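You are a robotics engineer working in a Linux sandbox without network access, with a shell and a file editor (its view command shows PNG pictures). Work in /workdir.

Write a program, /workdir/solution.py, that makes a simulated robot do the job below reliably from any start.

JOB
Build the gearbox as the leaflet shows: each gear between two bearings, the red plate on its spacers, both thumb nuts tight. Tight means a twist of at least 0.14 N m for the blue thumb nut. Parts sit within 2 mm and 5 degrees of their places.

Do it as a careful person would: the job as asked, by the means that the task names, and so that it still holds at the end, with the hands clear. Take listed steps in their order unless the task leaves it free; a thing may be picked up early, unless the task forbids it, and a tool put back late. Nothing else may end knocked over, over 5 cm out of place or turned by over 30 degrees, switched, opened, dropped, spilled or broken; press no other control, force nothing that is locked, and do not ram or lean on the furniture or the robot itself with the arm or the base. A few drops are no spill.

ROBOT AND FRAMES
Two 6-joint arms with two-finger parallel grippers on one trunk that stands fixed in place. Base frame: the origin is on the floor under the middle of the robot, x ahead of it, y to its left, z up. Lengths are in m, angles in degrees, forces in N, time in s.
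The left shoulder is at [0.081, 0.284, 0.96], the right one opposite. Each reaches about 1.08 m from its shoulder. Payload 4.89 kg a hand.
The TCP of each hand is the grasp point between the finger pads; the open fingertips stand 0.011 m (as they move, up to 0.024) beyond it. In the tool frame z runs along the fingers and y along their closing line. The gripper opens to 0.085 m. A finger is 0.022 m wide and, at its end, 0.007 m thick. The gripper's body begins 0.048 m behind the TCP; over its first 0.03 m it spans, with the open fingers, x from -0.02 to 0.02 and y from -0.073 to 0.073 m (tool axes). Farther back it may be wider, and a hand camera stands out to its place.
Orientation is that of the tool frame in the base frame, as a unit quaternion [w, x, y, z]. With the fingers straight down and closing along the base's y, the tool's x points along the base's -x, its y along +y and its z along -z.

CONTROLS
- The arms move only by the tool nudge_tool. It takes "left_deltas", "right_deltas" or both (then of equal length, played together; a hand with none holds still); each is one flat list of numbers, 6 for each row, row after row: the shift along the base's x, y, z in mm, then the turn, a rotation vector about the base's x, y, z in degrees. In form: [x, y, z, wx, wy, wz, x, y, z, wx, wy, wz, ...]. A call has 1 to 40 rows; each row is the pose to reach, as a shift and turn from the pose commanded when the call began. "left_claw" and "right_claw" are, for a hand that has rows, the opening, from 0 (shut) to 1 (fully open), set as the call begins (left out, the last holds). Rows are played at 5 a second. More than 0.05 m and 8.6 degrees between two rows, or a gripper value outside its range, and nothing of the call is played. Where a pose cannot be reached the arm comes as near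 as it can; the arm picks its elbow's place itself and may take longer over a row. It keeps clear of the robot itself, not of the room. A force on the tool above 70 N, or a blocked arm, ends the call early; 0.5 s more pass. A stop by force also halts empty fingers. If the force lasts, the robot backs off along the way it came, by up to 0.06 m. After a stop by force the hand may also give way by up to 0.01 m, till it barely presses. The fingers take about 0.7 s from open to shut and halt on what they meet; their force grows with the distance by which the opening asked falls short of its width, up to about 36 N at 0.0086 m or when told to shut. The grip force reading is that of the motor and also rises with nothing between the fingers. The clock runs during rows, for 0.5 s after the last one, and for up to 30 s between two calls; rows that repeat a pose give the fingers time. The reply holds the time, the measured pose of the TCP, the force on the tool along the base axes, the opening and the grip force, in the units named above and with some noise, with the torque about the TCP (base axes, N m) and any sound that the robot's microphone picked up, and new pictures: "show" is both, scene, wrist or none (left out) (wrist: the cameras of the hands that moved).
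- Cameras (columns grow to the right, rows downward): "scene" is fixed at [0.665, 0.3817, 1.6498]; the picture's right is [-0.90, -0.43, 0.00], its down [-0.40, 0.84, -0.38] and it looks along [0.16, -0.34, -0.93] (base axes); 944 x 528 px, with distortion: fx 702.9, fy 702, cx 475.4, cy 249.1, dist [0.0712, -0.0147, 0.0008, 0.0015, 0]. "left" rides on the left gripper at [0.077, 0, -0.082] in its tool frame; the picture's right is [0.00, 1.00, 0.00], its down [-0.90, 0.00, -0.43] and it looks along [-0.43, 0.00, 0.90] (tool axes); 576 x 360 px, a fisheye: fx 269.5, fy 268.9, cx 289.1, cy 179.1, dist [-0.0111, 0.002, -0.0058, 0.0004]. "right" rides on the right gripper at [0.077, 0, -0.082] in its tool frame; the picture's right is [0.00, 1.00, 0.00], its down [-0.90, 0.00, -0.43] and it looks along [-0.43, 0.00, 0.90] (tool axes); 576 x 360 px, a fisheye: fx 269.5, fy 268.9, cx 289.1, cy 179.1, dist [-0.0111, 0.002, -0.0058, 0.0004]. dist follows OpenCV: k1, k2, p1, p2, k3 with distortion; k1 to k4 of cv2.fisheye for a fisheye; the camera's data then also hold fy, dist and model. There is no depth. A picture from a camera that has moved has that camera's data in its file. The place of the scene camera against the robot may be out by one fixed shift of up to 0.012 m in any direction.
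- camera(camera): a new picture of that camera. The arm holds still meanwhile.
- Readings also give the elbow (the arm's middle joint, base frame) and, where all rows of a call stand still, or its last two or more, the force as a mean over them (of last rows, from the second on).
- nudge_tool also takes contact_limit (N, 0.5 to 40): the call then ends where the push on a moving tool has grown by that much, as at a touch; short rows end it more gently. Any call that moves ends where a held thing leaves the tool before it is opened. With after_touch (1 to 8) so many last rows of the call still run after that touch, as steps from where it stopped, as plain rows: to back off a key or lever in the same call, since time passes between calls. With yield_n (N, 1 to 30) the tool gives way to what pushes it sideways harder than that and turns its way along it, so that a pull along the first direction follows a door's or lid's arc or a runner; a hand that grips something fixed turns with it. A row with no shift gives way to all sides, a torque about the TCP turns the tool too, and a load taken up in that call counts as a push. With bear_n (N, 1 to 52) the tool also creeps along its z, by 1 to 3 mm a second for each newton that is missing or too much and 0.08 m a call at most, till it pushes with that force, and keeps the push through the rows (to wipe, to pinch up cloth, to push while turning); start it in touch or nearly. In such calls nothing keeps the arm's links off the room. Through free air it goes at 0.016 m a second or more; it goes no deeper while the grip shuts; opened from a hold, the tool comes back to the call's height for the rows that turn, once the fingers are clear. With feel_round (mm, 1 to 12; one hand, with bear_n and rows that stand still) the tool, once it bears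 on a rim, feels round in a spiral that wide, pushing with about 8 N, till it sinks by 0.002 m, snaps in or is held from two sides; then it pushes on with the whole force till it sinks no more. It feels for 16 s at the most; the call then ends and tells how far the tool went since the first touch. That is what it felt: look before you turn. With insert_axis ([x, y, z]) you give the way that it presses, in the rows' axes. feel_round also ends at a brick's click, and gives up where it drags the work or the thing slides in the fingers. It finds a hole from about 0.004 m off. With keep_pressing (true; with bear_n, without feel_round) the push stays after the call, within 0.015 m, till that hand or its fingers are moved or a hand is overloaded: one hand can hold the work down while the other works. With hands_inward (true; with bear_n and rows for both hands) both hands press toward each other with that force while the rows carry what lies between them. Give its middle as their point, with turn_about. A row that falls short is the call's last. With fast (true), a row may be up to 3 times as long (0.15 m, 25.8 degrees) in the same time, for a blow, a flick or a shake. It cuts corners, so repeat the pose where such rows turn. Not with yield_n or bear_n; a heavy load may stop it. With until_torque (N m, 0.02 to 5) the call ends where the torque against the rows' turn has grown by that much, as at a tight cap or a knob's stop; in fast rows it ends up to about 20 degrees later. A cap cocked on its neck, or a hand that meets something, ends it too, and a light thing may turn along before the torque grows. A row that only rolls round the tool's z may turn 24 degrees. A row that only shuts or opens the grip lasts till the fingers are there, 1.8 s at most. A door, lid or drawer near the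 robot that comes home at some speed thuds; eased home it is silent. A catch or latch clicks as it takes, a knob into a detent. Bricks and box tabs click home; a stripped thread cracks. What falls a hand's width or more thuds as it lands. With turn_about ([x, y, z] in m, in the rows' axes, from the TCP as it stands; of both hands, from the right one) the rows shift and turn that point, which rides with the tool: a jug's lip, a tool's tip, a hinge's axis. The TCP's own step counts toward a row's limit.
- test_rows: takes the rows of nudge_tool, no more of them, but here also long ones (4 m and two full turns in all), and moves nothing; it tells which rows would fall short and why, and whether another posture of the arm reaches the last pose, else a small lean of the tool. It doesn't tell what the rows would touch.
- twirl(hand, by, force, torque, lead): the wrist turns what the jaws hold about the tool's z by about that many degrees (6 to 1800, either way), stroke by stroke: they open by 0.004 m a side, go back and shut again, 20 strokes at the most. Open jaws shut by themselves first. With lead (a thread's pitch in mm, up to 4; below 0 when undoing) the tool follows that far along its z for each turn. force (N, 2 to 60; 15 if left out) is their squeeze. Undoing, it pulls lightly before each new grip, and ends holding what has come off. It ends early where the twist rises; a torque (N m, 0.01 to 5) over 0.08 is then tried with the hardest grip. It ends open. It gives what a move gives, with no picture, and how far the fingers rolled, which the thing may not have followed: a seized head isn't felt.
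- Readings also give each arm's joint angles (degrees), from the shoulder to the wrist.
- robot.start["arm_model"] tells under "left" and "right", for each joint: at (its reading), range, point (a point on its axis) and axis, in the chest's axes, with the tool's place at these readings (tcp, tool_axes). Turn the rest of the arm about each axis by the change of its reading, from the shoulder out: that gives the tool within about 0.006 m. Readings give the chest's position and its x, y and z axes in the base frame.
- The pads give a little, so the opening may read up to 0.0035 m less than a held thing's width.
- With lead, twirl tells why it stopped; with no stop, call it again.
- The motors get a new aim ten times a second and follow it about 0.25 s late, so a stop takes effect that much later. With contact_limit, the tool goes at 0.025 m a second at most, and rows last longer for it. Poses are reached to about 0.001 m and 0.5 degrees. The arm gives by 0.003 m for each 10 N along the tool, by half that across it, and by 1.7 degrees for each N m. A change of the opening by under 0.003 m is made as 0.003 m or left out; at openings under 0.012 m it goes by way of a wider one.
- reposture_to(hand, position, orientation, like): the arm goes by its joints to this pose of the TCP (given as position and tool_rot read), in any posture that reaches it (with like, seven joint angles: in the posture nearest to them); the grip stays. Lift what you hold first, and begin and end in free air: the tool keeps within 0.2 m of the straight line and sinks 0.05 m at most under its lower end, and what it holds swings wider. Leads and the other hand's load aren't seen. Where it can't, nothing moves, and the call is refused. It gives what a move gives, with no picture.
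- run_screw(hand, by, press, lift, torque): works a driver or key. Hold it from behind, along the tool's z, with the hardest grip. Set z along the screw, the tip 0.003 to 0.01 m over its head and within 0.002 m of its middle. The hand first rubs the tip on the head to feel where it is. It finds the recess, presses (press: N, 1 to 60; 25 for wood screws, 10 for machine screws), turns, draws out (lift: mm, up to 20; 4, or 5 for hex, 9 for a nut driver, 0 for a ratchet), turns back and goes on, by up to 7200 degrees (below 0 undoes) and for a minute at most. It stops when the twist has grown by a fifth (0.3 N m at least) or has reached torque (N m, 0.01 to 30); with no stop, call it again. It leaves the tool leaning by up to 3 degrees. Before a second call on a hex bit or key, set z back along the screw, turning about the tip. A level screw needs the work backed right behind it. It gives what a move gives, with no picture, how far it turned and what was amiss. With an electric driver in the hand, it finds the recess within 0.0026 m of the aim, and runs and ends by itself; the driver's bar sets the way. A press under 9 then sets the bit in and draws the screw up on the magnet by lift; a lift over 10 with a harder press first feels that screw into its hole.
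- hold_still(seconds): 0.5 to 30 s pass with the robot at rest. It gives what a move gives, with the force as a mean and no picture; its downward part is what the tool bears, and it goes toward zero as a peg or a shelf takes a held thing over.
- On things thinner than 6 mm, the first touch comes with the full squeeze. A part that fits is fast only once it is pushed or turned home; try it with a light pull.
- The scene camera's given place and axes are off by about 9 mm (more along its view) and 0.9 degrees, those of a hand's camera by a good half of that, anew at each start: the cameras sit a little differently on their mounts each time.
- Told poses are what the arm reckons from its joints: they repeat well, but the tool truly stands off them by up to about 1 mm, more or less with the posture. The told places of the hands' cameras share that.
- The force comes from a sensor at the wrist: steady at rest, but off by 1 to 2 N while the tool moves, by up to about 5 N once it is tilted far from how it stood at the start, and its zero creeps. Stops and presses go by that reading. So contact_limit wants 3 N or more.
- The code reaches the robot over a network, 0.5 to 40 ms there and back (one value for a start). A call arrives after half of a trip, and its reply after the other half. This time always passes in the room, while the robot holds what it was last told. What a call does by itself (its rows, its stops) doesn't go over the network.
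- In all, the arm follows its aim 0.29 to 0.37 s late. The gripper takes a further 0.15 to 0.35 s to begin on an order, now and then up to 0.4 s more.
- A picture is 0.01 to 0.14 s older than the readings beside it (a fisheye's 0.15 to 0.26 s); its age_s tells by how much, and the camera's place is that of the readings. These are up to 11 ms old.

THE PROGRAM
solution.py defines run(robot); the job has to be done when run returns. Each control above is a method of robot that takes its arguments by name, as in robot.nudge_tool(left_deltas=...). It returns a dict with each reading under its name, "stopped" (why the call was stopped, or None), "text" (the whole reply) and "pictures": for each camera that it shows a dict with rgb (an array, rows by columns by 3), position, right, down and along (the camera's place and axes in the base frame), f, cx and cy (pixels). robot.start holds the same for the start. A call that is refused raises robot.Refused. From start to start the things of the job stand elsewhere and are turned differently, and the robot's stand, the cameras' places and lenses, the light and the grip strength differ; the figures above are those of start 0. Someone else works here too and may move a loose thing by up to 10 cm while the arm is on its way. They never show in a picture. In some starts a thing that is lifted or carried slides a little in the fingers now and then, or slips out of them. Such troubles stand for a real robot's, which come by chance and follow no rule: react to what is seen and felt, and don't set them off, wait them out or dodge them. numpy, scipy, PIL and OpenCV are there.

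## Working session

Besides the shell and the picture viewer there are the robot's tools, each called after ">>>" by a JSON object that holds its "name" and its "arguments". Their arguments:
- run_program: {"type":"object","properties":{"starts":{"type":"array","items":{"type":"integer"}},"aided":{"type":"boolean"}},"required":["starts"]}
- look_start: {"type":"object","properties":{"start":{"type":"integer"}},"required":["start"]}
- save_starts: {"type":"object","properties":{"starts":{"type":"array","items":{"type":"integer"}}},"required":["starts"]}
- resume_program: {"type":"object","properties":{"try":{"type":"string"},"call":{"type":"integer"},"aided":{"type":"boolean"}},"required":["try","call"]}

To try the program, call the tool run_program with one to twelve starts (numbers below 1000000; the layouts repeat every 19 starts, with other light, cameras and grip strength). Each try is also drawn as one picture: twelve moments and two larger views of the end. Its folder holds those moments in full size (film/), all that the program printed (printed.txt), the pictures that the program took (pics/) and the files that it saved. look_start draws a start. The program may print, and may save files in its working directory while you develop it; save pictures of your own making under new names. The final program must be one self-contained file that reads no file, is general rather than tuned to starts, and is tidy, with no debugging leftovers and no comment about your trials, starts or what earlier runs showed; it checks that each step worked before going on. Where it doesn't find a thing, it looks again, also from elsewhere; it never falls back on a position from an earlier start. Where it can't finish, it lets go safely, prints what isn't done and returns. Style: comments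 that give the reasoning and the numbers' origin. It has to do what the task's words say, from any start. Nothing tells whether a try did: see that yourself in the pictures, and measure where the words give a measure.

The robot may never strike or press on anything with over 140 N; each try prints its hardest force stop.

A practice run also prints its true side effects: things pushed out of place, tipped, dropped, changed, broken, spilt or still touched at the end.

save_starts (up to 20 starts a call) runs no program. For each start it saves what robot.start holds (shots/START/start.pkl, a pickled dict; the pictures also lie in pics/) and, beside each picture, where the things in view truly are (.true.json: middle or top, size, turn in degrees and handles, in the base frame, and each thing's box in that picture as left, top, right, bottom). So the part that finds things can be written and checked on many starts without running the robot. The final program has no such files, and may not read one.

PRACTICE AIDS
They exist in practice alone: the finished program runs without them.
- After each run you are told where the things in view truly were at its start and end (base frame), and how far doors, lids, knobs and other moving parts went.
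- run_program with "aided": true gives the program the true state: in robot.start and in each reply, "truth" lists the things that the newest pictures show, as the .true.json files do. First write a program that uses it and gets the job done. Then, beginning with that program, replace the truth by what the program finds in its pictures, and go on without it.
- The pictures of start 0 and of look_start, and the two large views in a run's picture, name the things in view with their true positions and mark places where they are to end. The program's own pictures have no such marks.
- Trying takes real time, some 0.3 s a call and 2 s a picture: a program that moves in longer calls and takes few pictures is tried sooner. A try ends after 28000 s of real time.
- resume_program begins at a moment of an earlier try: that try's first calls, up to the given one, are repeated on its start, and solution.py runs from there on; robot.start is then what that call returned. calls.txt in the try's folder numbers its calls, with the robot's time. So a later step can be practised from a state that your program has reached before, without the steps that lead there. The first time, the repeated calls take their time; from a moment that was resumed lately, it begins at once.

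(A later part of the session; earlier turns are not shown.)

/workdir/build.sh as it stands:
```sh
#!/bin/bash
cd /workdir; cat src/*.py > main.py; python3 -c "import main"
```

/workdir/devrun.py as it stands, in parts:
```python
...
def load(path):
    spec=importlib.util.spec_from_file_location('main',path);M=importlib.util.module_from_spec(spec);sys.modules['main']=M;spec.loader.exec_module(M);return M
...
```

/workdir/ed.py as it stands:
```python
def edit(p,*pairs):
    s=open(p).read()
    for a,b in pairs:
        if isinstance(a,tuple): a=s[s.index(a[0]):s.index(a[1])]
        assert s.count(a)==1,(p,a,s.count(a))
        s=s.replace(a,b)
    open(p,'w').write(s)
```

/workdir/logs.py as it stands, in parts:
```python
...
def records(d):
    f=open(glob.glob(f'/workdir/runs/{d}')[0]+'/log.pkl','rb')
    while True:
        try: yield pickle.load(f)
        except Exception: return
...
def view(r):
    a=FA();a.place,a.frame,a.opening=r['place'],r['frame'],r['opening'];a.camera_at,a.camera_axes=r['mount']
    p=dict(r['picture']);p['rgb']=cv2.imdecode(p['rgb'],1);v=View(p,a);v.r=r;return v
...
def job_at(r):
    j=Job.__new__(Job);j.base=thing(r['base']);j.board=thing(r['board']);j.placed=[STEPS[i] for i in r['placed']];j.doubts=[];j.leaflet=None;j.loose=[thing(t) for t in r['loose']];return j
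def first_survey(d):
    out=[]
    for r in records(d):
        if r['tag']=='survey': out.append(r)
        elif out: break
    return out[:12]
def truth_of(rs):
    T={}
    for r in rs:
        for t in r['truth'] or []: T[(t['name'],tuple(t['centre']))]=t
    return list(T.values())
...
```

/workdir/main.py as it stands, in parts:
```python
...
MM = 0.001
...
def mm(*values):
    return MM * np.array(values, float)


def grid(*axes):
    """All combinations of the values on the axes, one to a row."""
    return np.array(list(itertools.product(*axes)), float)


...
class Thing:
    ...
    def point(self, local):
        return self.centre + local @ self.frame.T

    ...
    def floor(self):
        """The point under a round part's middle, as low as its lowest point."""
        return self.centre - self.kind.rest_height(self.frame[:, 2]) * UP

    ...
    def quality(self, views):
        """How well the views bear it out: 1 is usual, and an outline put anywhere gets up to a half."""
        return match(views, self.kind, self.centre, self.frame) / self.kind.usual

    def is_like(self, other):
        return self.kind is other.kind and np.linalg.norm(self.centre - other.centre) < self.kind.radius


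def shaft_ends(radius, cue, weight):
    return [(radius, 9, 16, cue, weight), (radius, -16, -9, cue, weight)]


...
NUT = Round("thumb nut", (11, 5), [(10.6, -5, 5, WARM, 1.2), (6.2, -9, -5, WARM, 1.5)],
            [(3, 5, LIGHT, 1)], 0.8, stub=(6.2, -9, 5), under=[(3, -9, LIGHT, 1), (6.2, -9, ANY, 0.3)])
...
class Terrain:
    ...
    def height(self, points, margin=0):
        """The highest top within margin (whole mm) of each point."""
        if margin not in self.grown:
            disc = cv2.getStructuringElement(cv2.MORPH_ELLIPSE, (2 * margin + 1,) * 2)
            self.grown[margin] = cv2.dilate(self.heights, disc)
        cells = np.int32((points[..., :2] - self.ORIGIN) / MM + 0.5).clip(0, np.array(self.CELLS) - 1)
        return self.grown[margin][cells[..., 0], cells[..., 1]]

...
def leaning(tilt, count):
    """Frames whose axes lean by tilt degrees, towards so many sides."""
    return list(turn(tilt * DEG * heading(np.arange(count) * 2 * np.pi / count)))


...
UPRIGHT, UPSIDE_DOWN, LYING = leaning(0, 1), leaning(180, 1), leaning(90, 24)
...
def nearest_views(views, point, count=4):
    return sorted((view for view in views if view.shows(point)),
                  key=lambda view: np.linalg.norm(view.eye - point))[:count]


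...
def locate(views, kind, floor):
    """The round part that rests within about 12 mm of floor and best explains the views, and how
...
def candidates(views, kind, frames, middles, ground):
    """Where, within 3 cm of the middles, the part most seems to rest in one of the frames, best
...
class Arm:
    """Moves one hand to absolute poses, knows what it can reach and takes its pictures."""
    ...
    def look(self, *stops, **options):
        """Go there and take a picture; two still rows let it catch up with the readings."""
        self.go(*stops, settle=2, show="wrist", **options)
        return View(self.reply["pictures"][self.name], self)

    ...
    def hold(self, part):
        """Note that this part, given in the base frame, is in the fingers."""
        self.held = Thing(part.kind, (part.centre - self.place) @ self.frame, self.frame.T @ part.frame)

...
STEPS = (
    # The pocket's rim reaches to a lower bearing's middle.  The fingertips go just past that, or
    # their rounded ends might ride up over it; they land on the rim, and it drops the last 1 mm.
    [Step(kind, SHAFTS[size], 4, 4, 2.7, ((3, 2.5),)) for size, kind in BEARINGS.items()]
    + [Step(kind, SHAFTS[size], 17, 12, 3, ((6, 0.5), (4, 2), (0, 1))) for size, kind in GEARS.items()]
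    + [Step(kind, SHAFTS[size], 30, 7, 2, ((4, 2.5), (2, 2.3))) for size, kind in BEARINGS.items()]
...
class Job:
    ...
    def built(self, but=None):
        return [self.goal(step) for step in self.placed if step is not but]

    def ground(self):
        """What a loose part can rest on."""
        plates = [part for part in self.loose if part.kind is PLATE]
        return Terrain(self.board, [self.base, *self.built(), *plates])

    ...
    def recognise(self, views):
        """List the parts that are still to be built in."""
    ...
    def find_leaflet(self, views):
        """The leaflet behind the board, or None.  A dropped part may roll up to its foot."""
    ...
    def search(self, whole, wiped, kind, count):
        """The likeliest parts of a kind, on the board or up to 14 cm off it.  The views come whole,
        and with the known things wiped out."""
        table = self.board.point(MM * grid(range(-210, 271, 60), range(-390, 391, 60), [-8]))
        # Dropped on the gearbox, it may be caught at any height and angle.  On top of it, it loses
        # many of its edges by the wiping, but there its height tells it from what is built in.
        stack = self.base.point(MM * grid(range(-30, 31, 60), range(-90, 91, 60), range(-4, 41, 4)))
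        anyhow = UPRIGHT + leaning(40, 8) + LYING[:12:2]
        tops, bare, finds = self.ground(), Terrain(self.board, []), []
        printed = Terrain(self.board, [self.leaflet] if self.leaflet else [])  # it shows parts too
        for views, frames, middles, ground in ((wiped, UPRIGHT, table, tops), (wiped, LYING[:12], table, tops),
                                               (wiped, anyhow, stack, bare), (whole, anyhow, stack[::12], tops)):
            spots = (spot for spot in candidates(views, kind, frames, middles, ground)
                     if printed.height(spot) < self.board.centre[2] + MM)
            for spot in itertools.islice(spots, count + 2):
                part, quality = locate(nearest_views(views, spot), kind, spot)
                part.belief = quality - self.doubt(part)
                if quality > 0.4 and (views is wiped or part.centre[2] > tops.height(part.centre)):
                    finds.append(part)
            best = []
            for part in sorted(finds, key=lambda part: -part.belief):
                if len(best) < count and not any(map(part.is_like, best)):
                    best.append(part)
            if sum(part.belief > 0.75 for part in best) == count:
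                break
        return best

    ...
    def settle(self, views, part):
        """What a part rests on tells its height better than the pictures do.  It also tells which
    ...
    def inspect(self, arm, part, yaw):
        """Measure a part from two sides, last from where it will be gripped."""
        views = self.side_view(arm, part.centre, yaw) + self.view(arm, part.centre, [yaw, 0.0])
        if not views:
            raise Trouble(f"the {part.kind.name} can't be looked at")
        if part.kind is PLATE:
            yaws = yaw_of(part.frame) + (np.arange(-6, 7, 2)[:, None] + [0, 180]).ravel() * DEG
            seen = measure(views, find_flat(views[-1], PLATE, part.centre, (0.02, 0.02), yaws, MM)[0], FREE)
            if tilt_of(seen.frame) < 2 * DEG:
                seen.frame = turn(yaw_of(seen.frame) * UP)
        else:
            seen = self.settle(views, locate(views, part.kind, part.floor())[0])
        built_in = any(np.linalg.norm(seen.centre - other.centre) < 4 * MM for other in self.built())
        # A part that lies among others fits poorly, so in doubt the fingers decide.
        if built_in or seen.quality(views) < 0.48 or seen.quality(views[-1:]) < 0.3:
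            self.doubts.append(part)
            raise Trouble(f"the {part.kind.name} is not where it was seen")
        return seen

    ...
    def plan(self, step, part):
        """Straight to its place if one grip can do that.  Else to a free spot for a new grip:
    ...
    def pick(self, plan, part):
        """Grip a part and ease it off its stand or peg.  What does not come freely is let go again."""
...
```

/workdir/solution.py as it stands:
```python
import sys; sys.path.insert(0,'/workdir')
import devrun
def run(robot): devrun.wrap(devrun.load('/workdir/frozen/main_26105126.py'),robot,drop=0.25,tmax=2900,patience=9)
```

```bash
cd /workdir; export OMP_NUM_THREADS=1 OPENBLAS_NUM_THREADS=1; cat > t_65.py <<'EOF'
from logs import *
np.set_printoptions(suppress=True,linewidth=220,precision=2)
R={r['n']:r for r in records('049_start65')}
class RB: pass
rb=RB();rb.start=pickle.load(open('shots/8/start.pkl','rb'))
for b in 307,357:
    r=R[b];j=job_at(r);j.arms=[Arm(rb,'right'),Arm(rb,'left')]
    if r['hand']=='left': j.arms.reverse()
    V=[view(R[b-1]),view(r)];p,q=locate(V,NUT,j.loose[0].floor());s=j.settle(V,p);j.loose=[s]
    print(b,s.centre/MM,s.frame[:,2],q,s.quality(V),[t for t in r['truth'] if 'nut' in t['name'] and t['tilt']>5])
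    pl=j.plan(STEPS[13],s);print(pl.arm.name,pl.cost,pl.final,pl.pick.hold.centre/MM,pl.pick.hold.frame[:,2],pl.pick.frame,pl.pick.opening)
ims=[view(R[n]).rgb[60:300,130:450] for n in (306,307,356,357)]
cv2.imwrite('v/look.png',cv2.resize(np.hstack(ims),None,fx=1.4,fy=1.4,interpolation=cv2.INTER_CUBIC)[...,::-1])
rs=[R[n] for n in sorted(R) if 318<n<=331 and R[n]['tag']=='survey'];V=[view(r) for r in rs];j=job_at(rs[-1]);j.leaflet=j.find_leaflet(V);j.loose=[]
stack=j.base.point(MM*grid(range(-30,31,60),range(-90,91,60),range(-4,41,4)))
for s in itertools.islice(candidates(V,NUT,UPRIGHT+leaning(40,8)+LYING[:12:2],stack[::12],j.ground()),6):
    p,q=locate(nearest_views(V,s),NUT,s);print(s/MM,p.centre/MM,p.frame[:,2],'%.2f'%q)
EOF
python3 t_65.py
```

```text
307 [825.73  97.21 800.51] [-0.08 -1.    0.  ] 0.7812264095902557 0.7812264095902557 [{'name': 'blue thumb nut', 'centre': [0.824, 0.098, 0.801], 'size': [0.022, 0.022, 0.014], 'yaw': -153.0, 'tilt': 98, 'foot_top_z': [0.784, 0.817]}]
left 9.393642634903323 True [-0.82  0.   24.69] [ 0.82  0.   -0.57] [[-0.07 -1.    0.05]
 [-0.82  0.08  0.57]
 [-0.57  0.   -0.82]] 0.034
357 [824.83  97.07 800.68] [ 0.98 -0.21  0.  ] 0.8806714516283555 0.8806714516283555 [{'name': 'blue thumb nut', 'centre': [0.823, 0.097, 0.8], 'size': [0.022, 0.022, 0.014], 'yaw': -93.0, 'tilt': 80, 'foot_top_z': [0.783, 0.816]}]
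right 15.371091236393099 False [-1.    0.   24.12] [ 1.  0. -0.] [[ 0.98 -0.2   0.04]
 [-0.21 -0.96  0.17]
 [ 0.   -0.17 -0.98]] 0.034
[824.08  95.16 792.81] [825.25  97.36 799.55] [ 0.97 -0.23  0.  ] 0.83
[801.27 -29.84 755.81] [803.71 -27.32 754.53] [0.59 0.81 0.  ] 0.44
[851.42  22.5  778.81] [851.67  32.84 798.54] [ 1.   -0.01  0.  ] 0.33
[846.42  -5.   792.81] [853.88   7.13 796.44] [1.   0.04 0.  ] 0.34
[846.42  40.   792.81] [851.88  32.58 797.8 ] [ 1.   -0.01  0.  ] 0.33
[846.58  92.5  792.81] [853.36  90.2  796.71] [1.   0.04 0.  ] 0.33
```

View /workdir/v/look.png

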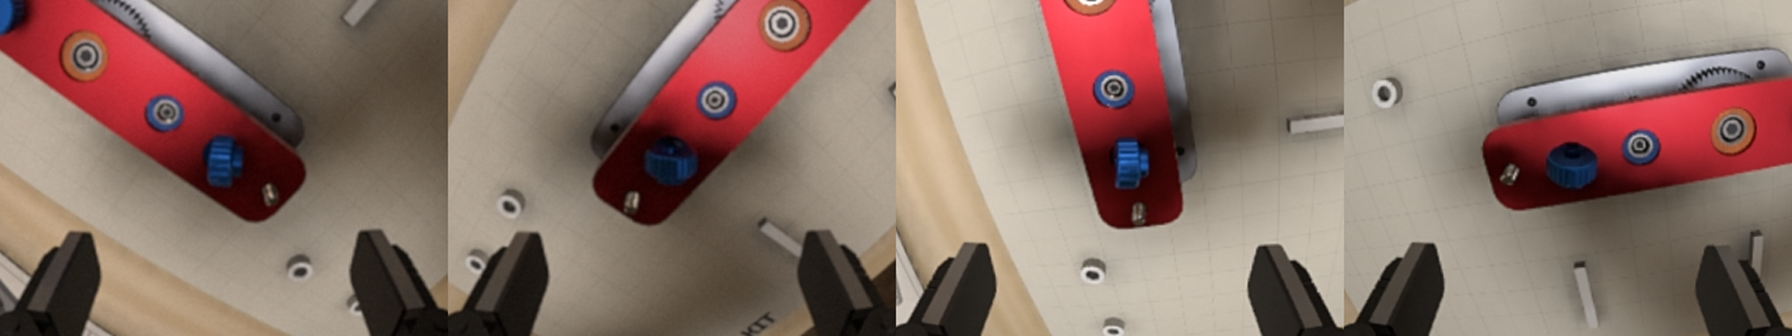

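```bash
cd /workdir; export OMP_NUM_THREADS=1 OPENBLAS_NUM_THREADS=1; python3 - <<'EOF'
from ed import edit
edit('src/20_kit.py',
('''        return self.kind is other.kind and np.linalg.norm(self.centre - other.centre) < self.kind.radius
''','''        return self.kind is other.kind and np.linalg.norm(self.centre - other.centre) < self.kind.radius

    def coincides(self, other):
        """Whether both are one thing: the middles of two parts never come nearer than 8 mm."""
        return np.linalg.norm(self.centre - other.centre) < 5 * MM
'''))
edit('src/50_job.py',
('''                if quality > 0.4 and (views is wiped or part.centre[2] > tops.height(part.centre)):
''','''                listed = any(part.coincides(other) for other in self.loose if other.belief > quality)
                if quality > 0.4 and not listed and (views is wiped or part.centre[2] > tops.height(part.centre)):
'''),
('''        built_in = any(np.linalg.norm(seen.centre - other.centre) < 4 * MM for other in self.built())
''','''        built_in = any(map(seen.coincides, self.built()))
'''))
EOF
./build.sh; awk 'length>115' main.py; cat > t_reg.py <<'EOF'
from logs import *
import time
def show(d,rs):
    t0=time.time();V=[view(r) for r in rs];j=job_at(rs[-1]);j.recognise(V);T=truth_of(rs);out=[]
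    for p in j.loose:
        t=min((t for t in T if 'board' not in t['name'] and 'base' not in t['name']),key=lambda t:np.linalg.norm(t['centre']-p.centre));e=np.linalg.norm(t['centre']-p.centre)/MM
        ok=e<7 and (p.kind.name.split()[-1] in t['name'])
        out.append('%s %.2f%s'%(''.join(w[0] for w in p.kind.name.split()),p.belief,'' if ok else ' FALSE(%s %.0f)'%(t['name'],e)))
    print(d,' '.join(out),'%.0fs'%(time.time()-t0),flush=True)
R=[r for r in records('049_start68') if r['tag']=='survey' and 335<r['n']<=348];show('68',R)
for k in 65,66,67,69,70,71,72,73: show(k,first_survey('049_start%d'%k))
EOF
timeout 570 python3 t_reg.py
```

```text
68 rp 1.00 tn 0.99 tn 0.88 s 0.96 s 0.83 27s
65 rp 1.00 sg 0.79 lb 1.08 lb 0.98 tn 1.05 tn 1.02 sb 1.00 sb 0.98 sb 0.98 sb 0.92 lg 0.98 s 1.09 s 1.01 mg 1.25 24s
66 rp 1.00 sg 0.98 lb 1.10 lb 1.10 tn 1.03 tn 1.02 sb 1.05 sb 1.04 sb 1.01 sb 1.00 lg 0.99 s 1.07 s 0.85 mg 1.07 24s
67 rp 1.00 sg 0.81 lb 1.05 lb 0.79 tn 0.99 tn 0.88 sb 0.93 sb 0.87 sb 0.85 sb 0.81 lg 0.88 s 0.87 s 0.63 mg 1.01 43s
69 rp 1.00 sg 0.92 lb 1.04 lb 0.88 tn 1.02 tn 0.94 sb 0.85 sb 0.84 sb 0.83 sb 0.82 lg 0.99 s 1.07 s 1.04 mg 1.08 26s
70 rp 1.00 sg 1.00 lb 1.05 lb 1.03 tn 1.06 tn 1.05 sb 1.10 sb 1.09 sb 1.07 sb 1.00 lg 0.94 s 1.10 s 1.05 mg 1.10 23s
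71 rp 1.00 sg 1.02 lb 1.03 lb 0.94 tn 1.02 tn 1.00 sb 1.04 sb 1.04 sb 1.03 sb 1.01 lg 1.04 s 1.06 s 1.05 mg 1.18 24s
72 rp 1.00 sg 0.77 lb 1.02 lb 1.01 tn 1.04 tn 1.03 sb 1.07 sb 1.07 sb 1.06 sb 1.01 lg 0.98 s 1.01 s 0.92 mg 1.23 24s
73 rp 1.00 sg 1.01 lb 0.96 lb 0.95 tn 1.00 tn 0.99 sb 1.07 sb 1.06 sb 1.03 sb 0.86 lg 0.77 s 1.04 s 0.92 mg 1.27 24s
```

```bash
cd /workdir; python3 -m pyflakes main.py 2>&1 | head; grep -n -i -E "start[0-9 ]|trial|run [0-9]|debug|TODO|earlier|open\(|pickle|import " main.py; diff good/v2.py main.py
```

```text
python3.13: No module named pyflakes
10:import collections
11:import copy
12:import functools
13:import itertools
15:import cv2
16:import numpy as np
17:from scipy.optimize import least_squares
18:from scipy.spatial.transform import Rotation
773:        """Poses from start to end, eased at both ends and within a row's limits."""
1016:        level = np.arctan2(axis[1], axis[0])  # start from a turn with a level closing line
1544:        """Do something; after trouble start it again, trusting nothing that was seen before."""
221,224c221,224
<     def erase(self, things):
<         """Wipe out the edges that these things account for, so that nothing else is made of them.
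<         Whatever lies on top of them keeps its edges."""
<         free = np.ones_like(self.clear)
---
>     def wiped(self, things):
>         """The same view, less the edges that these things account for, so that nothing else is
>         made of them."""
>         view, free = copy.copy(self), np.ones_like(self.clear)
229,230c229,231
<         gone = np.tile(free, (ANY + 1, 1)) == 0
<         self.sharp[gone] = self.soft[gone] = 0
---
>         kept = np.tile(free, (ANY + 1, 1))[..., None]
>         view.sharp, view.soft = self.sharp * kept, self.soft * kept
>         return view
463a465,468
>     def coincides(self, other):
>         """Whether both are one thing: the middles of two parts never come nearer than 8 mm."""
>         return np.linalg.norm(self.centre - other.centre) < 5 * MM
> 
485,486c490,492
< NUT = Round("thumb nut", (11, 5), [(10.9, -5, 5, LIGHT, 0.6), (10.6, -5, 5, WARM, 0.6), (6.2, -9, -5, WARM, 1.5)],
<             [(3, 5, LIGHT, 1)], 0.75, stub=(6.2, -9, 5), under=[(3, -9, LIGHT, 1), (6.2, -9, ANY, 0.3)])
---
> # A nut shows by its blue: it is darker than the board, but not than the red plate.
> NUT = Round("thumb nut", (11, 5), [(10.6, -5, 5, WARM, 1.2), (6.2, -9, -5, WARM, 1.5)],
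>             [(3, 5, LIGHT, 1)], 0.8, stub=(6.2, -9, 5), under=[(3, -9, LIGHT, 1), (6.2, -9, ANY, 0.3)])
499a506
> RAILS = mm(-85, 0, 17)  # where the red plate's frame lies on them
536,540c543,549
< PLATE = Flat("red plate",
<              [rectangle(mm(22, 88), 12 * MM, RED, -1),
<               *[circle(mm(0, y, 0), (r - 2.3) * MM, RED) for y, r in POCKETS],
<               *[circle(mm(0, y, 0), 3.6 * MM, RED) for y in POSTS]],
<              [box((-22, 22), (-88, 88), (-9, 0))], radius=22 * MM, usual=0.7, wall=9 * MM)
---
> # Upside down, the red plate shows its three large holes at the bottom of 7 mm deep pockets.
> PLATE, UPTURNED_PLATE = (
>     Flat("red plate",
>          [rectangle(mm(22, 88), 12 * MM, RED, -1),
>           *[circle(mm(0, y, -depth), (r - 2.3) * MM, RED) for y, r in POCKETS],
>           *[circle(mm(0, y, 0), 3.6 * MM, RED) for y in POSTS]],
>          [box((-22, 22), (-88, 88), (-9, 0))], radius=22 * MM, usual=0.7, wall=9 * MM) for depth in (0, 7))
631a641,647
> def measure(views, guess, freedoms):
>     """A part that is within a millimetre or two of guess; the red plate either way up."""
>     kinds = (PLATE, UPTURNED_PLATE) if guess.kind is PLATE else (guess.kind,)
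>     return max((Thing(kind, *refine(views, kind, guess.centre, guess.frame, freedoms)) for kind in kinds),
>                key=lambda part: part.quality(views))
> 
> 
838a855,858
>     def hold(self, part):
>         """Note that this part, given in the base frame, is in the fingers."""
>         self.held = Thing(part.kind, (part.centre - self.place) @ self.frame, self.frame.T @ part.frame)
> 
929c949
<     + [Step(kind, SHAFTS[size], 30, 7, 3, ((4, 2.5), (2, 2.3))) for size, kind in BEARINGS.items()]
---
>     + [Step(kind, SHAFTS[size], 30, 7, 2, ((4, 2.5), (2, 2.3))) for size, kind in BEARINGS.items()]
957a978,983
> # To turn the red plate over, the hands lean towards the same end of it and grip it 50 mm apart,
> # which leaves 14 mm between their fingers.  These are the holds of the first hand.
> PASSING_HOLDS = [Thing(PLATE, hold.centre + 25 * MM * unit(np.array([1, 0, 1])), hold.frame)
>                  for hold in (hold_for(PLATE, 45, 2, -4.5, spin=spin) for spin in (-90, 90))]
> 
> 
1194,1195c1220,1221
<             finds = [find_flat(view, PLATE, self.board.centre + 17 * MM * UP, (0.2, 0.25),
<                                np.arange(0, 360, 6) * DEG, 3 * MM)[0]
---
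>             finds = [find_flat(view, PLATE, self.board.centre, (0.2, 0.25), np.arange(0, 360, 6) * DEG,
>                                3 * MM, rises=mm(17, 34, 50))[0]  # on its rails, or fallen on the gearbox
1199c1225
<         parts = [*self.built(), *self.loose]
---
>         parts, wiped = [*self.built(), *self.loose], views
1201,1203c1227,1228
<             for view in views:
<                 view.erase(parts)
<             parts = self.search(views, kind, wanted[kind])
---
>             wiped = [view.wiped(parts) for view in wiped]
>             parts = self.search(views, wiped, kind, wanted[kind])
1217,1218c1242,1244
<     def search(self, views, kind, count):
<         """The likeliest parts of a kind, on the board or up to 14 cm off it."""
---
>     def search(self, whole, wiped, kind, count):
>         """The likeliest parts of a kind, on the board or up to 14 cm off it.  The views come whole,
>         and with the known things wiped out."""
1220,1222c1246,1250
<         # Dropped on the gearbox, it may be caught at any height and angle.
<         stack = self.base.point(MM * grid((-30, 30), range(-90, 91, 60), range(-4, 41, 4)))
<         bare, finds = Terrain(self.board, []), []
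---
>         # Dropped on the gearbox, it may be caught at any height and angle.  On top of it, it loses
>         # many of its edges by the wiping, but there its height tells it from what is built in.
>         stack = self.base.point(MM * grid(range(-30, 31, 60), range(-90, 91, 60), range(-4, 41, 4)))
>         anyhow = UPRIGHT + leaning(40, 8) + LYING[:12:2]
>         tops, bare, finds = self.ground(), Terrain(self.board, []), []
1224,1225c1252,1253
<         for frames, middles, ground in ((UPRIGHT, table, self.ground()), (LYING[:12], table, self.ground()),
<                                         (UPRIGHT + leaning(40, 8) + LYING[:12:2], stack, bare)):
---
>         for views, frames, middles, ground in ((wiped, UPRIGHT, table, tops), (wiped, LYING[:12], table, tops),
>                                                (wiped, anyhow, stack, bare), (whole, anyhow, stack[::12], tops)):
1231c1259,1260
<                 if quality > 0.4:
---
>                 listed = any(part.coincides(other) for other in self.loose if other.belief > quality)
>                 if quality > 0.4 and not listed and (views is wiped or part.centre[2] > tops.height(part.centre)):
1266,1267c1295
<             seen, _ = find_flat(views[-1], PLATE, part.centre, (0.02, 0.02), yaws, MM)
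<             seen = Thing(PLATE, *refine(views, PLATE, seen.centre, seen.frame, FREE))
---
>             seen = measure(views, find_flat(views[-1], PLATE, part.centre, (0.02, 0.02), yaws, MM)[0], FREE)
1271a1300
>         built_in = any(map(seen.coincides, self.built()))
1273c1302
<         if seen.quality(views) < 0.48 or seen.quality(views[-1:]) < 0.3:
---
>         if built_in or seen.quality(views) < 0.48 or seen.quality(views[-1:]) < 0.3:
1319,1321c1348,1349
<             seen = Thing(step.kind, *refine(views, step.kind, goal.centre, goal.frame,
<                                             FREE if len(views) > 1 else SLIDING))
<             if ((felt or second) and seen.quality(views) > (0.45 if felt else 0.62)
---
>             seen = measure(views, goal, FREE if len(views) > 1 else SLIDING)
>             if ((felt or second) and seen.kind is step.kind and seen.quality(views) > (0.45 if felt else 0.62)
1342c1370,1374
<         plan = best_plan(self.arms, terrain, firm, part, [self.goal(step)], True)
---
>         if part.kind is UPTURNED_PLATE:
>             holds = [(0, hold) for hold in PASSING_HOLDS]
>             plan = best_plan(self.arms, terrain, holds, part, self.rests(PLATE, UPRIGHT, terrain), False)
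>         else:
>             plan = best_plan(self.arms, terrain, firm, part, [self.goal(step)], True)
1346c1378
<                     rests = self.rests(part.kind, frames, terrain)
---
>                     rests = self.rests(step.kind, frames, terrain)
1351c1383
<         """Where a part can be put aside.  The red plate goes back on its rails."""
---
>         """Where a part can be put aside.  The red plate goes back on its rails, either way round."""
1353c1385
<             return [Thing(PLATE, self.board.point(mm(-85, 0, 17)), self.base.frame)]
---
>             return [Thing(PLATE, self.board.point(RAILS), self.board.frame @ turn(yaw * UP)) for yaw in (0, np.pi)]
1435c1467
<             arm.held = Thing(kind, (seen.centre - arm.place) @ arm.frame, arm.frame.T @ seen.frame)
---
>             arm.hold(seen)
1471,1472c1503,1504
<             place = rest.centre - arm.frame @ arm.held.centre
<             put = Stance(0, arm.held, place, arm.frame, arm.opening + 7 * MM, 0)
---
>             frame = arm.frame if arm.frame[2, 2] < -0.25 else DOWN  # a level hand's wrist would hit the table
>             put = Stance(0, arm.held, rest.centre - frame @ arm.held.centre, frame, arm.opening + 7 * MM, 0)
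1474a1507,1532
>     def turn_over(self):
>         """Pass the red plate to the other hand, which grips it from its other face and lays it down.
>         It stands on edge over its rails, between level hands that point 45 degrees inward."""
>         giver, taker = self.arms
> 
>         def meeting(arm, ahead, back=0.0):
>             frame = turn(-arm.side * 45 * DEG * UP) @ turn([0, np.pi / 2, 0]) @ turn(arm.side * np.pi / 2 * UP)
>             spot = self.board.point(RAILS) + mm(ahead, 0, 185)  # high enough for the wrists, which hang below
>             return spot - (tip_reach(2 * PLATE.radius) - 2 * MM + back) * frame[:, 2], frame
> 
>         giver.go(*giver.route(self.terrain(), *meeting(giver, -25)))
>         try:
>             taker.go(*taker.route(self.terrain(), *meeting(taker, 25, 0.06)), opening=FULL_OPENING)
>             taker.ease(*meeting(taker, 25))
>             taker.grip(0)
>             if taker.grips(giver.held):
>                 plate, giver.held = giver.in_hand(), None
>                 taker.hold(Thing(PLATE, plate.point(mm(0, 0, -9)), plate.frame @ DOWN))
>                 self.arms.reverse()
>         finally:
>             empty = self.arms[1]
>             empty.grip(FULL_OPENING)
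>             empty.go((empty.place - 0.06 * empty.frame[:, 2], empty.frame))
>             self.park(empty)
>         self.put_aside(self.arms[0])
> 
1524c1582,1585
<             self.set_down(plan.arm, plan.put, plan.goal)
---
>             if plan.pick.hold in PASSING_HOLDS:
>                 self.turn_over()
>             else:
>                 self.set_down(plan.arm, plan.put, plan.goal)
```

```bash
cd /workdir && ./build.sh && cp main.py solution.py && cp main.py good/v3.py && wc solution.py && head -60 solution.py && grep -n "open(\|import \|truth\|pickle" solution.py
```

```text
 1653 11062 85903 solution.py
"""Build the gearbox in the leaflet's order: lower bearings, gears, upper bearings,
spacers, red plate, thumb nuts.

Each hand first calibrates its own camera on the base plate.  Every part is then found
by fitting its outline to close-up pictures, gripped in a way that a reach and clearance
model allows, checked in the hand, and let down until it is felt to be home.  Whenever a
check fails, the hand is emptied, the table is surveyed anew and the step starts again.
Lengths are in metres and angles in radians unless a name says otherwise.
"""
import collections
import copy
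import functools
import itertools

import cv2
import numpy as np
from scipy.optimize import least_squares
from scipy.spatial.transform import Rotation

MM = 0.001
DEG = np.pi / 180
UP = np.array([0.0, 0.0, 1.0])


class Trouble(Exception):
    """A step did not work out; the text says how."""


# ---------------------------------------------------------------- geometry

DOWN = np.diag([-1.0, 1.0, -1.0])  # fingers straight down, camera towards the robot


def mm(*values):
    return MM * np.array(values, float)


def grid(*axes):
    """All combinations of the values on the axes, one to a row."""
    return np.array(list(itertools.product(*axes)), float)


def unit(v):
    return v / np.maximum(np.linalg.norm(v, axis=-1, keepdims=True), 1e-12)


def turn(vector):
    """Rotation matrix of a rotation vector (or a stack of them)."""
    return Rotation.from_rotvec(vector).as_matrix()


def turn_between(a, b):
    """Rotation vector that takes orientation a to orientation b."""
    return Rotation.from_matrix(b @ a.T).as_rotvec()


def heading(angle):
    return np.stack([np.cos(angle), np.sin(angle), np.zeros_like(angle)], -1)


10:import collections
11:import copy
12:import functools
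13:import itertools
15:import cv2
16:import numpy as np
17:from scipy.optimize import least_squares
18:from scipy.spatial.transform import Rotation
```

>>> {"name": "run_program", "arguments": {"starts": [74,75,76,77,78,79,80,81,82,83,84,85]}}

```text
start 74: the simulator could not run this start; take another

start 75: the program ran to its end; ended at 1150 s after 291 calls; force stops 0; side effects: none; picture: runs/050_start75/film.png
truly, at the start (base frame, m): small sealed bearing middle [0.79, 0.275, 0.752], turned -90.0 degrees; small sealed bearing middle [0.79, 0.223, 0.752], turned 54.0 degrees; small gear middle [0.897, 0.302, 0.761], turned -31.0 degrees; small sealed bearing middle [0.715, 0.275, 0.752], turned -90.0 degrees; small sealed bearing middle [0.715, 0.21, 0.752], turned -90.0 degrees; medium gear middle [0.875, 0.205, 0.767], turned -90.0 degrees; large sealed bearing middle [0.79, -0.105, 0.752], turned -90.0 degrees; large sealed bearing middle [0.79, -0.175, 0.752], turned -90.0 degrees; large gear middle [0.897, -0.132, 0.764], turned -170.0 degrees; gearbox top plate middle [0.705, 0.05, 0.76], turned -90.0 degrees; spacer sleeve middle [0.653, -0.082, 0.762], turned 165.0 degrees; spacer sleeve middle [0.912, -0.061, 0.762], turned -135.0 degrees; blue thumb nut middle [0.908, 0.09, 0.755], turned -90.0 degrees; blue thumb nut middle [0.895, 0.026, 0.755], turned -87.0 degrees; gearbox kit board middle [0.79, 0.05, 0.751], turned -90.0 degrees; gearbox base plate middle [0.825, 0.05, 0.777], turned -90.0 degrees
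truly, at the end (base frame, m): small sealed bearing middle [0.825, 0.098, 0.786], turned -37.0 degrees; small gear middle [0.825, 0.098, 0.773], turned -33.0 degrees; small sealed bearing middle [0.825, 0.065, 0.786], turned -170.0 degrees; medium gear middle [0.825, 0.065, 0.773], turned -170.0 degrees; large sealed bearing middle [0.825, 0.019, 0.786], turned -10.0 degrees; large gear middle [0.826, 0.019, 0.773], turned -66.0 degrees; gearbox top plate middle [0.825, 0.052, 0.789], turned -90.0 degrees; spacer sleeve middle [0.826, -0.024, 0.77], turned 115.0 degrees; spacer sleeve middle [0.825, 0.128, 0.77], turned -56.0 degrees; blue thumb nut middle [0.825, -0.024, 0.8], turned -170.0 degrees; blue thumb nut middle [0.825, 0.128, 0.8], turned -13.0 degrees
the gearbox is built

start 76: the simulator could not run this start; take another

start 77: the program ran to its end; ended at 1222 s after 320 calls; force stops 0; side effects: none; picture: runs/050_start77/film.png
truly, at the start (base frame, m): small sealed bearing middle [0.778, 0.236, 0.752], turned -44.0 degrees; small sealed bearing middle [0.79, 0.16, 0.752], turned -90.0 degrees; small gear middle [0.875, 0.225, 0.767], turned -90.0 degrees; small sealed bearing middle [0.718, 0.243, 0.752], turned -177.0 degrees; small sealed bearing middle [0.715, 0.16, 0.752], turned -90.0 degrees; medium gear middle [0.875, 0.155, 0.767], turned -90.0 degrees; large sealed bearing middle [0.79, -0.155, 0.752], turned -90.0 degrees; large sealed bearing middle [0.79, -0.225, 0.752], turned -90.0 degrees; large gear middle [0.875, -0.17, 0.767], turned -90.0 degrees; gearbox top plate middle [0.705, 0.0, 0.76], turned -90.0 degrees; spacer sleeve middle [0.708, -0.12, 0.762], turned -55.0 degrees;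 spacer sleeve middle [0.645, -0.245, 0.762], turned -128.0 degrees; blue thumb nut middle [0.908, 0.04, 0.755], turned -90.0 degrees; blue thumb nut middle [0.903, -0.029, 0.755], turned -57.0 degrees
truly, at the end (base frame, m): small sealed bearing middle [0.824, 0.046, 0.786], turned -136.0 degrees; small gear middle [0.824, 0.047, 0.773], turned 179.0 degrees; small sealed bearing middle [0.823, 0.013, 0.786], turned 103.0 degrees; medium gear middle [0.823, 0.014, 0.773], turned -171.0 degrees; large sealed bearing middle [0.822, -0.032, 0.786], turned -2.0 degrees; large gear middle [0.822, -0.032, 0.773], turned -11.0 degrees; gearbox top plate middle [0.823, 0.0, 0.789], turned -92.0 degrees; spacer sleeve middle [0.825, 0.077, 0.77], turned 179.0 degrees; blue thumb nut middle [0.821, -0.076, 0.8], turned 154.0 degrees; blue thumb nut middle [0.825, 0.076, 0.8], turned -172.0 degrees
trouble: the left hand did not get there: stopped in row 4 (left hand): the held thing left the tool; the commanded pose is now the measured one
the gearbox is built

start 78: the program ran to its end; ended at 1155 s after 307 calls; force stops 0; side effects: none; picture: runs/050_start78/film.png
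truly, at the start (base frame, m): small sealed bearing middle [0.82, 0.259, 0.752], turned 2.0 degrees; small sealed bearing middle [0.84, 0.21, 0.752], turned -90.0 degrees; small gear middle [0.925, 0.275, 0.767], turned -90.0 degrees; small sealed bearing middle [0.781, 0.27, 0.752], turned 22.0 degrees; small sealed bearing middle [0.765, 0.21, 0.752], turned -90.0 degrees; medium gear middle [0.931, 0.192, 0.764], turned 156.0 degrees; large sealed bearing middle [0.832, -0.122, 0.752], turned -157.0 degrees; large sealed bearing middle [0.84, -0.175, 0.752], turned -90.0 degrees; large gear middle [0.925, -0.12, 0.767], turned -90.0 degrees; gearbox top plate middle [0.755, 0.05, 0.76], turned -90.0 degrees; spacer sleeve middle [1.002, -0.014, 0.754], turned -11.0 degrees; spacer sleeve middle [0.883, -0.182, 0.762], turned 43.0 degrees; blue thumb nut middle [0.958, 0.09, 0.755], turned -90.0 degrees; blue thumb nut middle [0.958, 0.01, 0.755], turned -90.0 degrees
truly, at the end (base frame, m): small sealed bearing middle [0.874, 0.096, 0.786], turned -171.0 degrees; small gear middle [0.874, 0.096, 0.773], turned 178.0 degrees; small sealed bearing middle [0.872, 0.063, 0.786], turned -171.0 degrees; medium gear middle [0.872, 0.063, 0.773], turned 114.0 degrees; large sealed bearing middle [0.871, 0.017, 0.786], turned -23.0 degrees; large gear middle [0.871, 0.017, 0.773], turned -22.0 degrees; gearbox top plate middle [0.872, 0.051, 0.789], turned -92.0 degrees; spacer sleeve middle [0.875, 0.126, 0.77], turned -68.0 degrees; blue thumb nut middle [0.869, -0.026, 0.8], turned 159.0 degrees; blue thumb nut middle [0.875, 0.126, 0.8], turned 178.0 degrees
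the gearbox is built

start 79: the simulator could not run this start; take another

start 80: the program ran to its end; ended at 1225 s after 320 calls; force stops 0; side effects: none; picture: runs/050_start80/film.png
truly, at the start (base frame, m): small sealed bearing middle [0.79, 0.225, 0.752], turned -90.0 degrees; small sealed bearing middle [0.784, 0.153, 0.752], turned -128.0 degrees; small gear middle [0.89, 0.207, 0.761], turned -39.0 degrees; small sealed bearing middle [0.715, 0.225, 0.752], turned -90.0 degrees; small sealed bearing middle [0.715, 0.16, 0.752], turned -90.0 degrees; medium gear middle [0.875, 0.155, 0.767], turned -90.0 degrees; large sealed bearing middle [0.79, -0.155, 0.752], turned -90.0 degrees; large sealed bearing middle [0.791, -0.212, 0.752], turned -168.0 degrees; large gear middle [0.875, -0.17, 0.767], turned -90.0 degrees; gearbox top plate middle [0.705, 0.0, 0.76], turned -90.0 degrees; spacer sleeve middle [0.688, -0.295, 0.746], turned 178.0 degrees; spacer sleeve middle [0.722, -0.118, 0.762], turned 117.0 degrees; blue thumb nut middle [0.908, 0.04, 0.755], turned -90.0 degrees; blue thumb nut middle [0.908, -0.04, 0.755], turned -90.0 degrees; gearbox kit board middle [0.79, 0.0, 0.751], turned -90.0 degrees; gearbox base plate middle [0.825, 0.0, 0.777], turned -90.0 degrees
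truly, at the end (base frame, m): small sealed bearing middle [0.825, 0.014, 0.786], turned -170.0 degrees; small gear middle [0.825, 0.047, 0.773], turned -99.0 degrees; small sealed bearing middle [0.826, 0.047, 0.786], turned -170.0 degrees; medium gear middle [0.825, 0.014, 0.773], turned 150.0 degrees; large sealed bearing middle [0.825, -0.032, 0.786], turned -88.0 degrees; large gear middle [0.825, -0.031, 0.773], turned -11.0 degrees; gearbox top plate middle [0.825, 0.002, 0.789], turned -90.0 degrees; spacer sleeve middle [0.826, 0.077, 0.77], turned -107.0 degrees; spacer sleeve middle [0.825, -0.075, 0.77], turned -160.0 degrees; blue thumb nut middle [0.825, -0.075, 0.8], turned 172.0 degrees; blue thumb nut middle [0.825, 0.077, 0.8], turned -56.0 degrees
trouble: the fingers did not close on the small bearing
the gearbox is built

start 81: the program ran to its end; ended at 1109 s after 311 calls; force stops 0; side effects: none; picture: runs/050_start81/film.png
truly, at the start (base frame, m): small sealed bearing middle [0.79, 0.175, 0.752], turned -90.0 degrees; small sealed bearing middle [0.804, 0.091, 0.752], turned 148.0 degrees; small gear middle [0.875, 0.175, 0.767], turned -90.0 degrees; small sealed bearing middle [0.715, 0.175, 0.752], turned -90.0 degrees; small sealed bearing middle [0.715, 0.11, 0.752], turned -90.0 degrees; medium gear middle [0.875, 0.105, 0.767], turned -90.0 degrees; large sealed bearing middle [0.79, -0.205, 0.752], turned -90.0 degrees; large sealed bearing middle [0.79, -0.275, 0.752], turned -90.0 degrees; large gear middle [0.875, -0.22, 0.767], turned -90.0 degrees; gearbox top plate middle [0.705, -0.05, 0.76], turned -90.0 degrees; spacer sleeve middle [0.692, -0.301, 0.762], turned 28.0 degrees; spacer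 sleeve middle [0.88, -0.281, 0.762], turned 78.0 degrees; blue thumb nut middle [0.908, -0.01, 0.755], turned -90.0 degrees; blue thumb nut middle [0.908, -0.09, 0.755], turned -90.0 degrees
truly, at the end (base frame, m): small sealed bearing middle [0.825, -0.037, 0.786], turned -170.0 degrees; small sealed bearing middle [0.825, -0.004, 0.786], turned 68.0 degrees; small gear middle [0.825, -0.004, 0.773], turned -170.0 degrees; medium gear middle [0.825, -0.037, 0.773], turned -170.0 degrees; large sealed bearing middle [0.824, -0.082, 0.786], turned -1.0 degrees; large gear middle [0.825, -0.082, 0.773], turned 0.0 degrees; gearbox top plate middle [0.824, -0.049, 0.789], turned -91.0 degrees; spacer sleeve middle [0.826, 0.027, 0.77], turned 116.0 degrees; spacer sleeve middle [0.824, -0.125, 0.77], turned 165.0 degrees; blue thumb nut middle [0.825, 0.026, 0.8], turned -71.0 degrees; blue thumb nut middle [0.824, -0.126, 0.8], turned -55.0 degrees
trouble: the fingers did not close on the large bearing
the gearbox is built

start 82: the program ran to its end; ended at 1120 s after 313 calls; force stops 0; side effects: none; picture: runs/050_start82/film.png
truly, at the start (base frame, m): small sealed bearing middle [0.79, 0.125, 0.752], turned -90.0 degrees; small sealed bearing middle [0.79, 0.06, 0.752], turned -90.0 degrees; small gear middle [0.875, 0.125, 0.767], turned -90.0 degrees; small sealed bearing middle [0.704, 0.12, 0.752], turned -91.0 degrees; small sealed bearing middle [0.715, 0.06, 0.752], turned -90.0 degrees; medium gear middle [0.875, 0.055, 0.767], turned -90.0 degrees; large sealed bearing middle [0.799, -0.269, 0.752], turned -22.0 degrees; large sealed bearing middle [0.79, -0.325, 0.752], turned -90.0 degrees; large gear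 middle [0.875, -0.27, 0.767], turned -90.0 degrees; gearbox top plate middle [0.705, -0.1, 0.76], turned -90.0 degrees; spacer sleeve middle [0.777, -0.216, 0.762], turned 44.0 degrees; spacer sleeve middle [0.932, -0.302, 0.762], turned 120.0 degrees; blue thumb nut middle [0.908, -0.043, 0.755], turned -120.0 degrees; blue thumb nut middle [0.908, -0.14, 0.755], turned -90.0 degrees; gearbox kit board middle [0.79, -0.1, 0.751], turned -90.0 degrees; gearbox base plate middle [0.825, -0.1, 0.777], turned -90.0 degrees
truly, at the end (base frame, m): small sealed bearing middle [0.826, -0.054, 0.786], turned -170.0 degrees; small sealed bearing middle [0.826, -0.087, 0.786], turned -32.0 degrees; small gear middle [0.825, -0.054, 0.773], turned -170.0 degrees; medium gear middle [0.826, -0.087, 0.773], turned -19.0 degrees; large sealed bearing middle [0.826, -0.132, 0.786], turned 0.0 degrees; large gear middle [0.826, -0.132, 0.773], turned 0.0 degrees; gearbox top plate middle [0.826, -0.099, 0.789], turned -90.0 degrees; spacer sleeve middle [0.825, -0.023, 0.77], turned 121.0 degrees; spacer sleeve middle [0.825, -0.176, 0.77], turned -155.0 degrees; blue thumb nut middle [0.825, -0.024, 0.8], turned 108.0 degrees; blue thumb nut middle [0.825, -0.176, 0.8], turned -44.0 degrees
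trouble: the fingers did not close on the small bearing
the gearbox is built

start 83: the simulator could not run this start; take another

start 84: the simulator could not run this start; take another

start 85: the simulator could not run this start; take another
```

```bash
cd /workdir; ls -la runs | tail -15; df -h . /tmp; free -m; du -sh runs; for s in 74 76 79 83 84 85; do ls -la runs/050_start$s 2>&1 | head; done
```

```text
drwxr-xr-x   4 agent agent 4096 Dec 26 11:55 049_start71
drwxr-xr-x   4 agent agent 4096 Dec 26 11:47 049_start72
drwxr-xr-x   4 agent agent 4096 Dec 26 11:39 049_start73
drwxr-xr-x   4 agent agent 4096 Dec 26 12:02 050_start74
drwxr-xr-x   4 agent agent 4096 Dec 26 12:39 050_start75
drwxr-xr-x   4 agent agent 4096 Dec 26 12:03 050_start76
drwxr-xr-x   4 agent agent 4096 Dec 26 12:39 050_start77
drwxr-xr-x   4 agent agent 4096 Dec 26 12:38 050_start78
drwxr-xr-x   4 agent agent 4096 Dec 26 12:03 050_start79
drwxr-xr-x   4 agent agent 4096 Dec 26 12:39 050_start80
drwxr-xr-x   4 agent agent 4096 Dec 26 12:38 050_start81
drwxr-xr-x   4 agent agent 4096 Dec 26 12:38 050_start82
drwxr-xr-x   4 agent agent 4096 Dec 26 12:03 050_start83
drwxr-xr-x   4 agent agent 4096 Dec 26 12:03 050_start84
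drwxr-xr-x   4 agent agent 4096 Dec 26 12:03 050_start85
Filesystem      Size  Used Avail Use% Mounted on
/dev/vda        252G   15G   67G  18% /
/dev/vda        252G   15G   67G  18% /
               total        used        free      shared  buff/cache   available
Mem:            3984         378        3540          13         316        3605
Swap:              0           0           0
12G	runs
total 100
drwxr-xr-x   4 agent agent  4096 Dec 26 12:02 .
drwxr-xr-x 202 agent agent  4096 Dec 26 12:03 ..
drwxr-xr-x   2 agent agent  4096 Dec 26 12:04 .link
drwxr-xr-x   2 agent agent  4096 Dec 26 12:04 pics
-rw-r--r--   1 agent agent     0 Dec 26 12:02 printed.txt
-rw-r--r--   1 agent agent 85903 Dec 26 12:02 solution.py
total 100
drwxr-xr-x   4 agent agent  4096 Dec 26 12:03 .
drwxr-xr-x 202 agent agent  4096 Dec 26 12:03 ..
drwxr-xr-x   2 agent agent  4096 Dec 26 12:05 .link
drwxr-xr-x   2 agent agent  4096 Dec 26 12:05 pics
-rw-r--r--   1 agent agent     0 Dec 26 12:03 printed.txt
-rw-r--r--   1 agent agent 85903 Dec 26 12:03 solution.py
total 100
drwxr-xr-x   4 agent agent  4096 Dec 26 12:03 .
drwxr-xr-x 202 agent agent  4096 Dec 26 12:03 ..
drwxr-xr-x   2 agent agent  4096 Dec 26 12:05 .link
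drwxr-xr-x   2 agent agent  4096 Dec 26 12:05 pics
-rw-r--r--   1 agent agent     0 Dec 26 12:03 printed.txt
-rw-r--r--   1 agent agent 85903 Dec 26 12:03 solution.py
total 100
drwxr-xr-x   4 agent agent  4096 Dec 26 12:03 .
drwxr-xr-x 202 agent agent  4096 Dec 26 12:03 ..
drwxr-xr-x   2 agent agent  4096 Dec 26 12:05 .link
drwxr-xr-x   2 agent agent  4096 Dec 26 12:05 pics
-rw-r--r--   1 agent agent     0 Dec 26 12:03 printed.txt
-rw-r--r--   1 agent agent 85903 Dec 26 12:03 solution.py
total 100
drwxr-xr-x   4 agent agent  4096 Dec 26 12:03 .
drwxr-xr-x 202 agent agent  4096 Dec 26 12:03 ..
drwxr-xr-x   2 agent agent  4096 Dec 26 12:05 .link
drwxr-xr-x   2 agent agent  4096 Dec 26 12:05 pics
-rw-r--r--   1 agent agent     0 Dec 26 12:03 printed.txt
-rw-r--r--   1 agent agent 85903 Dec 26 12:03 solution.py
total 100
drwxr-xr-x   4 agent agent  4096 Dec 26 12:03 .
drwxr-xr-x 202 agent agent  4096 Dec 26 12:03 ..
drwxr-xr-x   2 agent agent  4096 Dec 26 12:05 .link
drwxr-xr-x   2 agent agent  4096 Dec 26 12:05 pics
-rw-r--r--   1 agent agent     0 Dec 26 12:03 printed.txt
-rw-r--r--   1 agent agent 85903 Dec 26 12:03 solution.py
```

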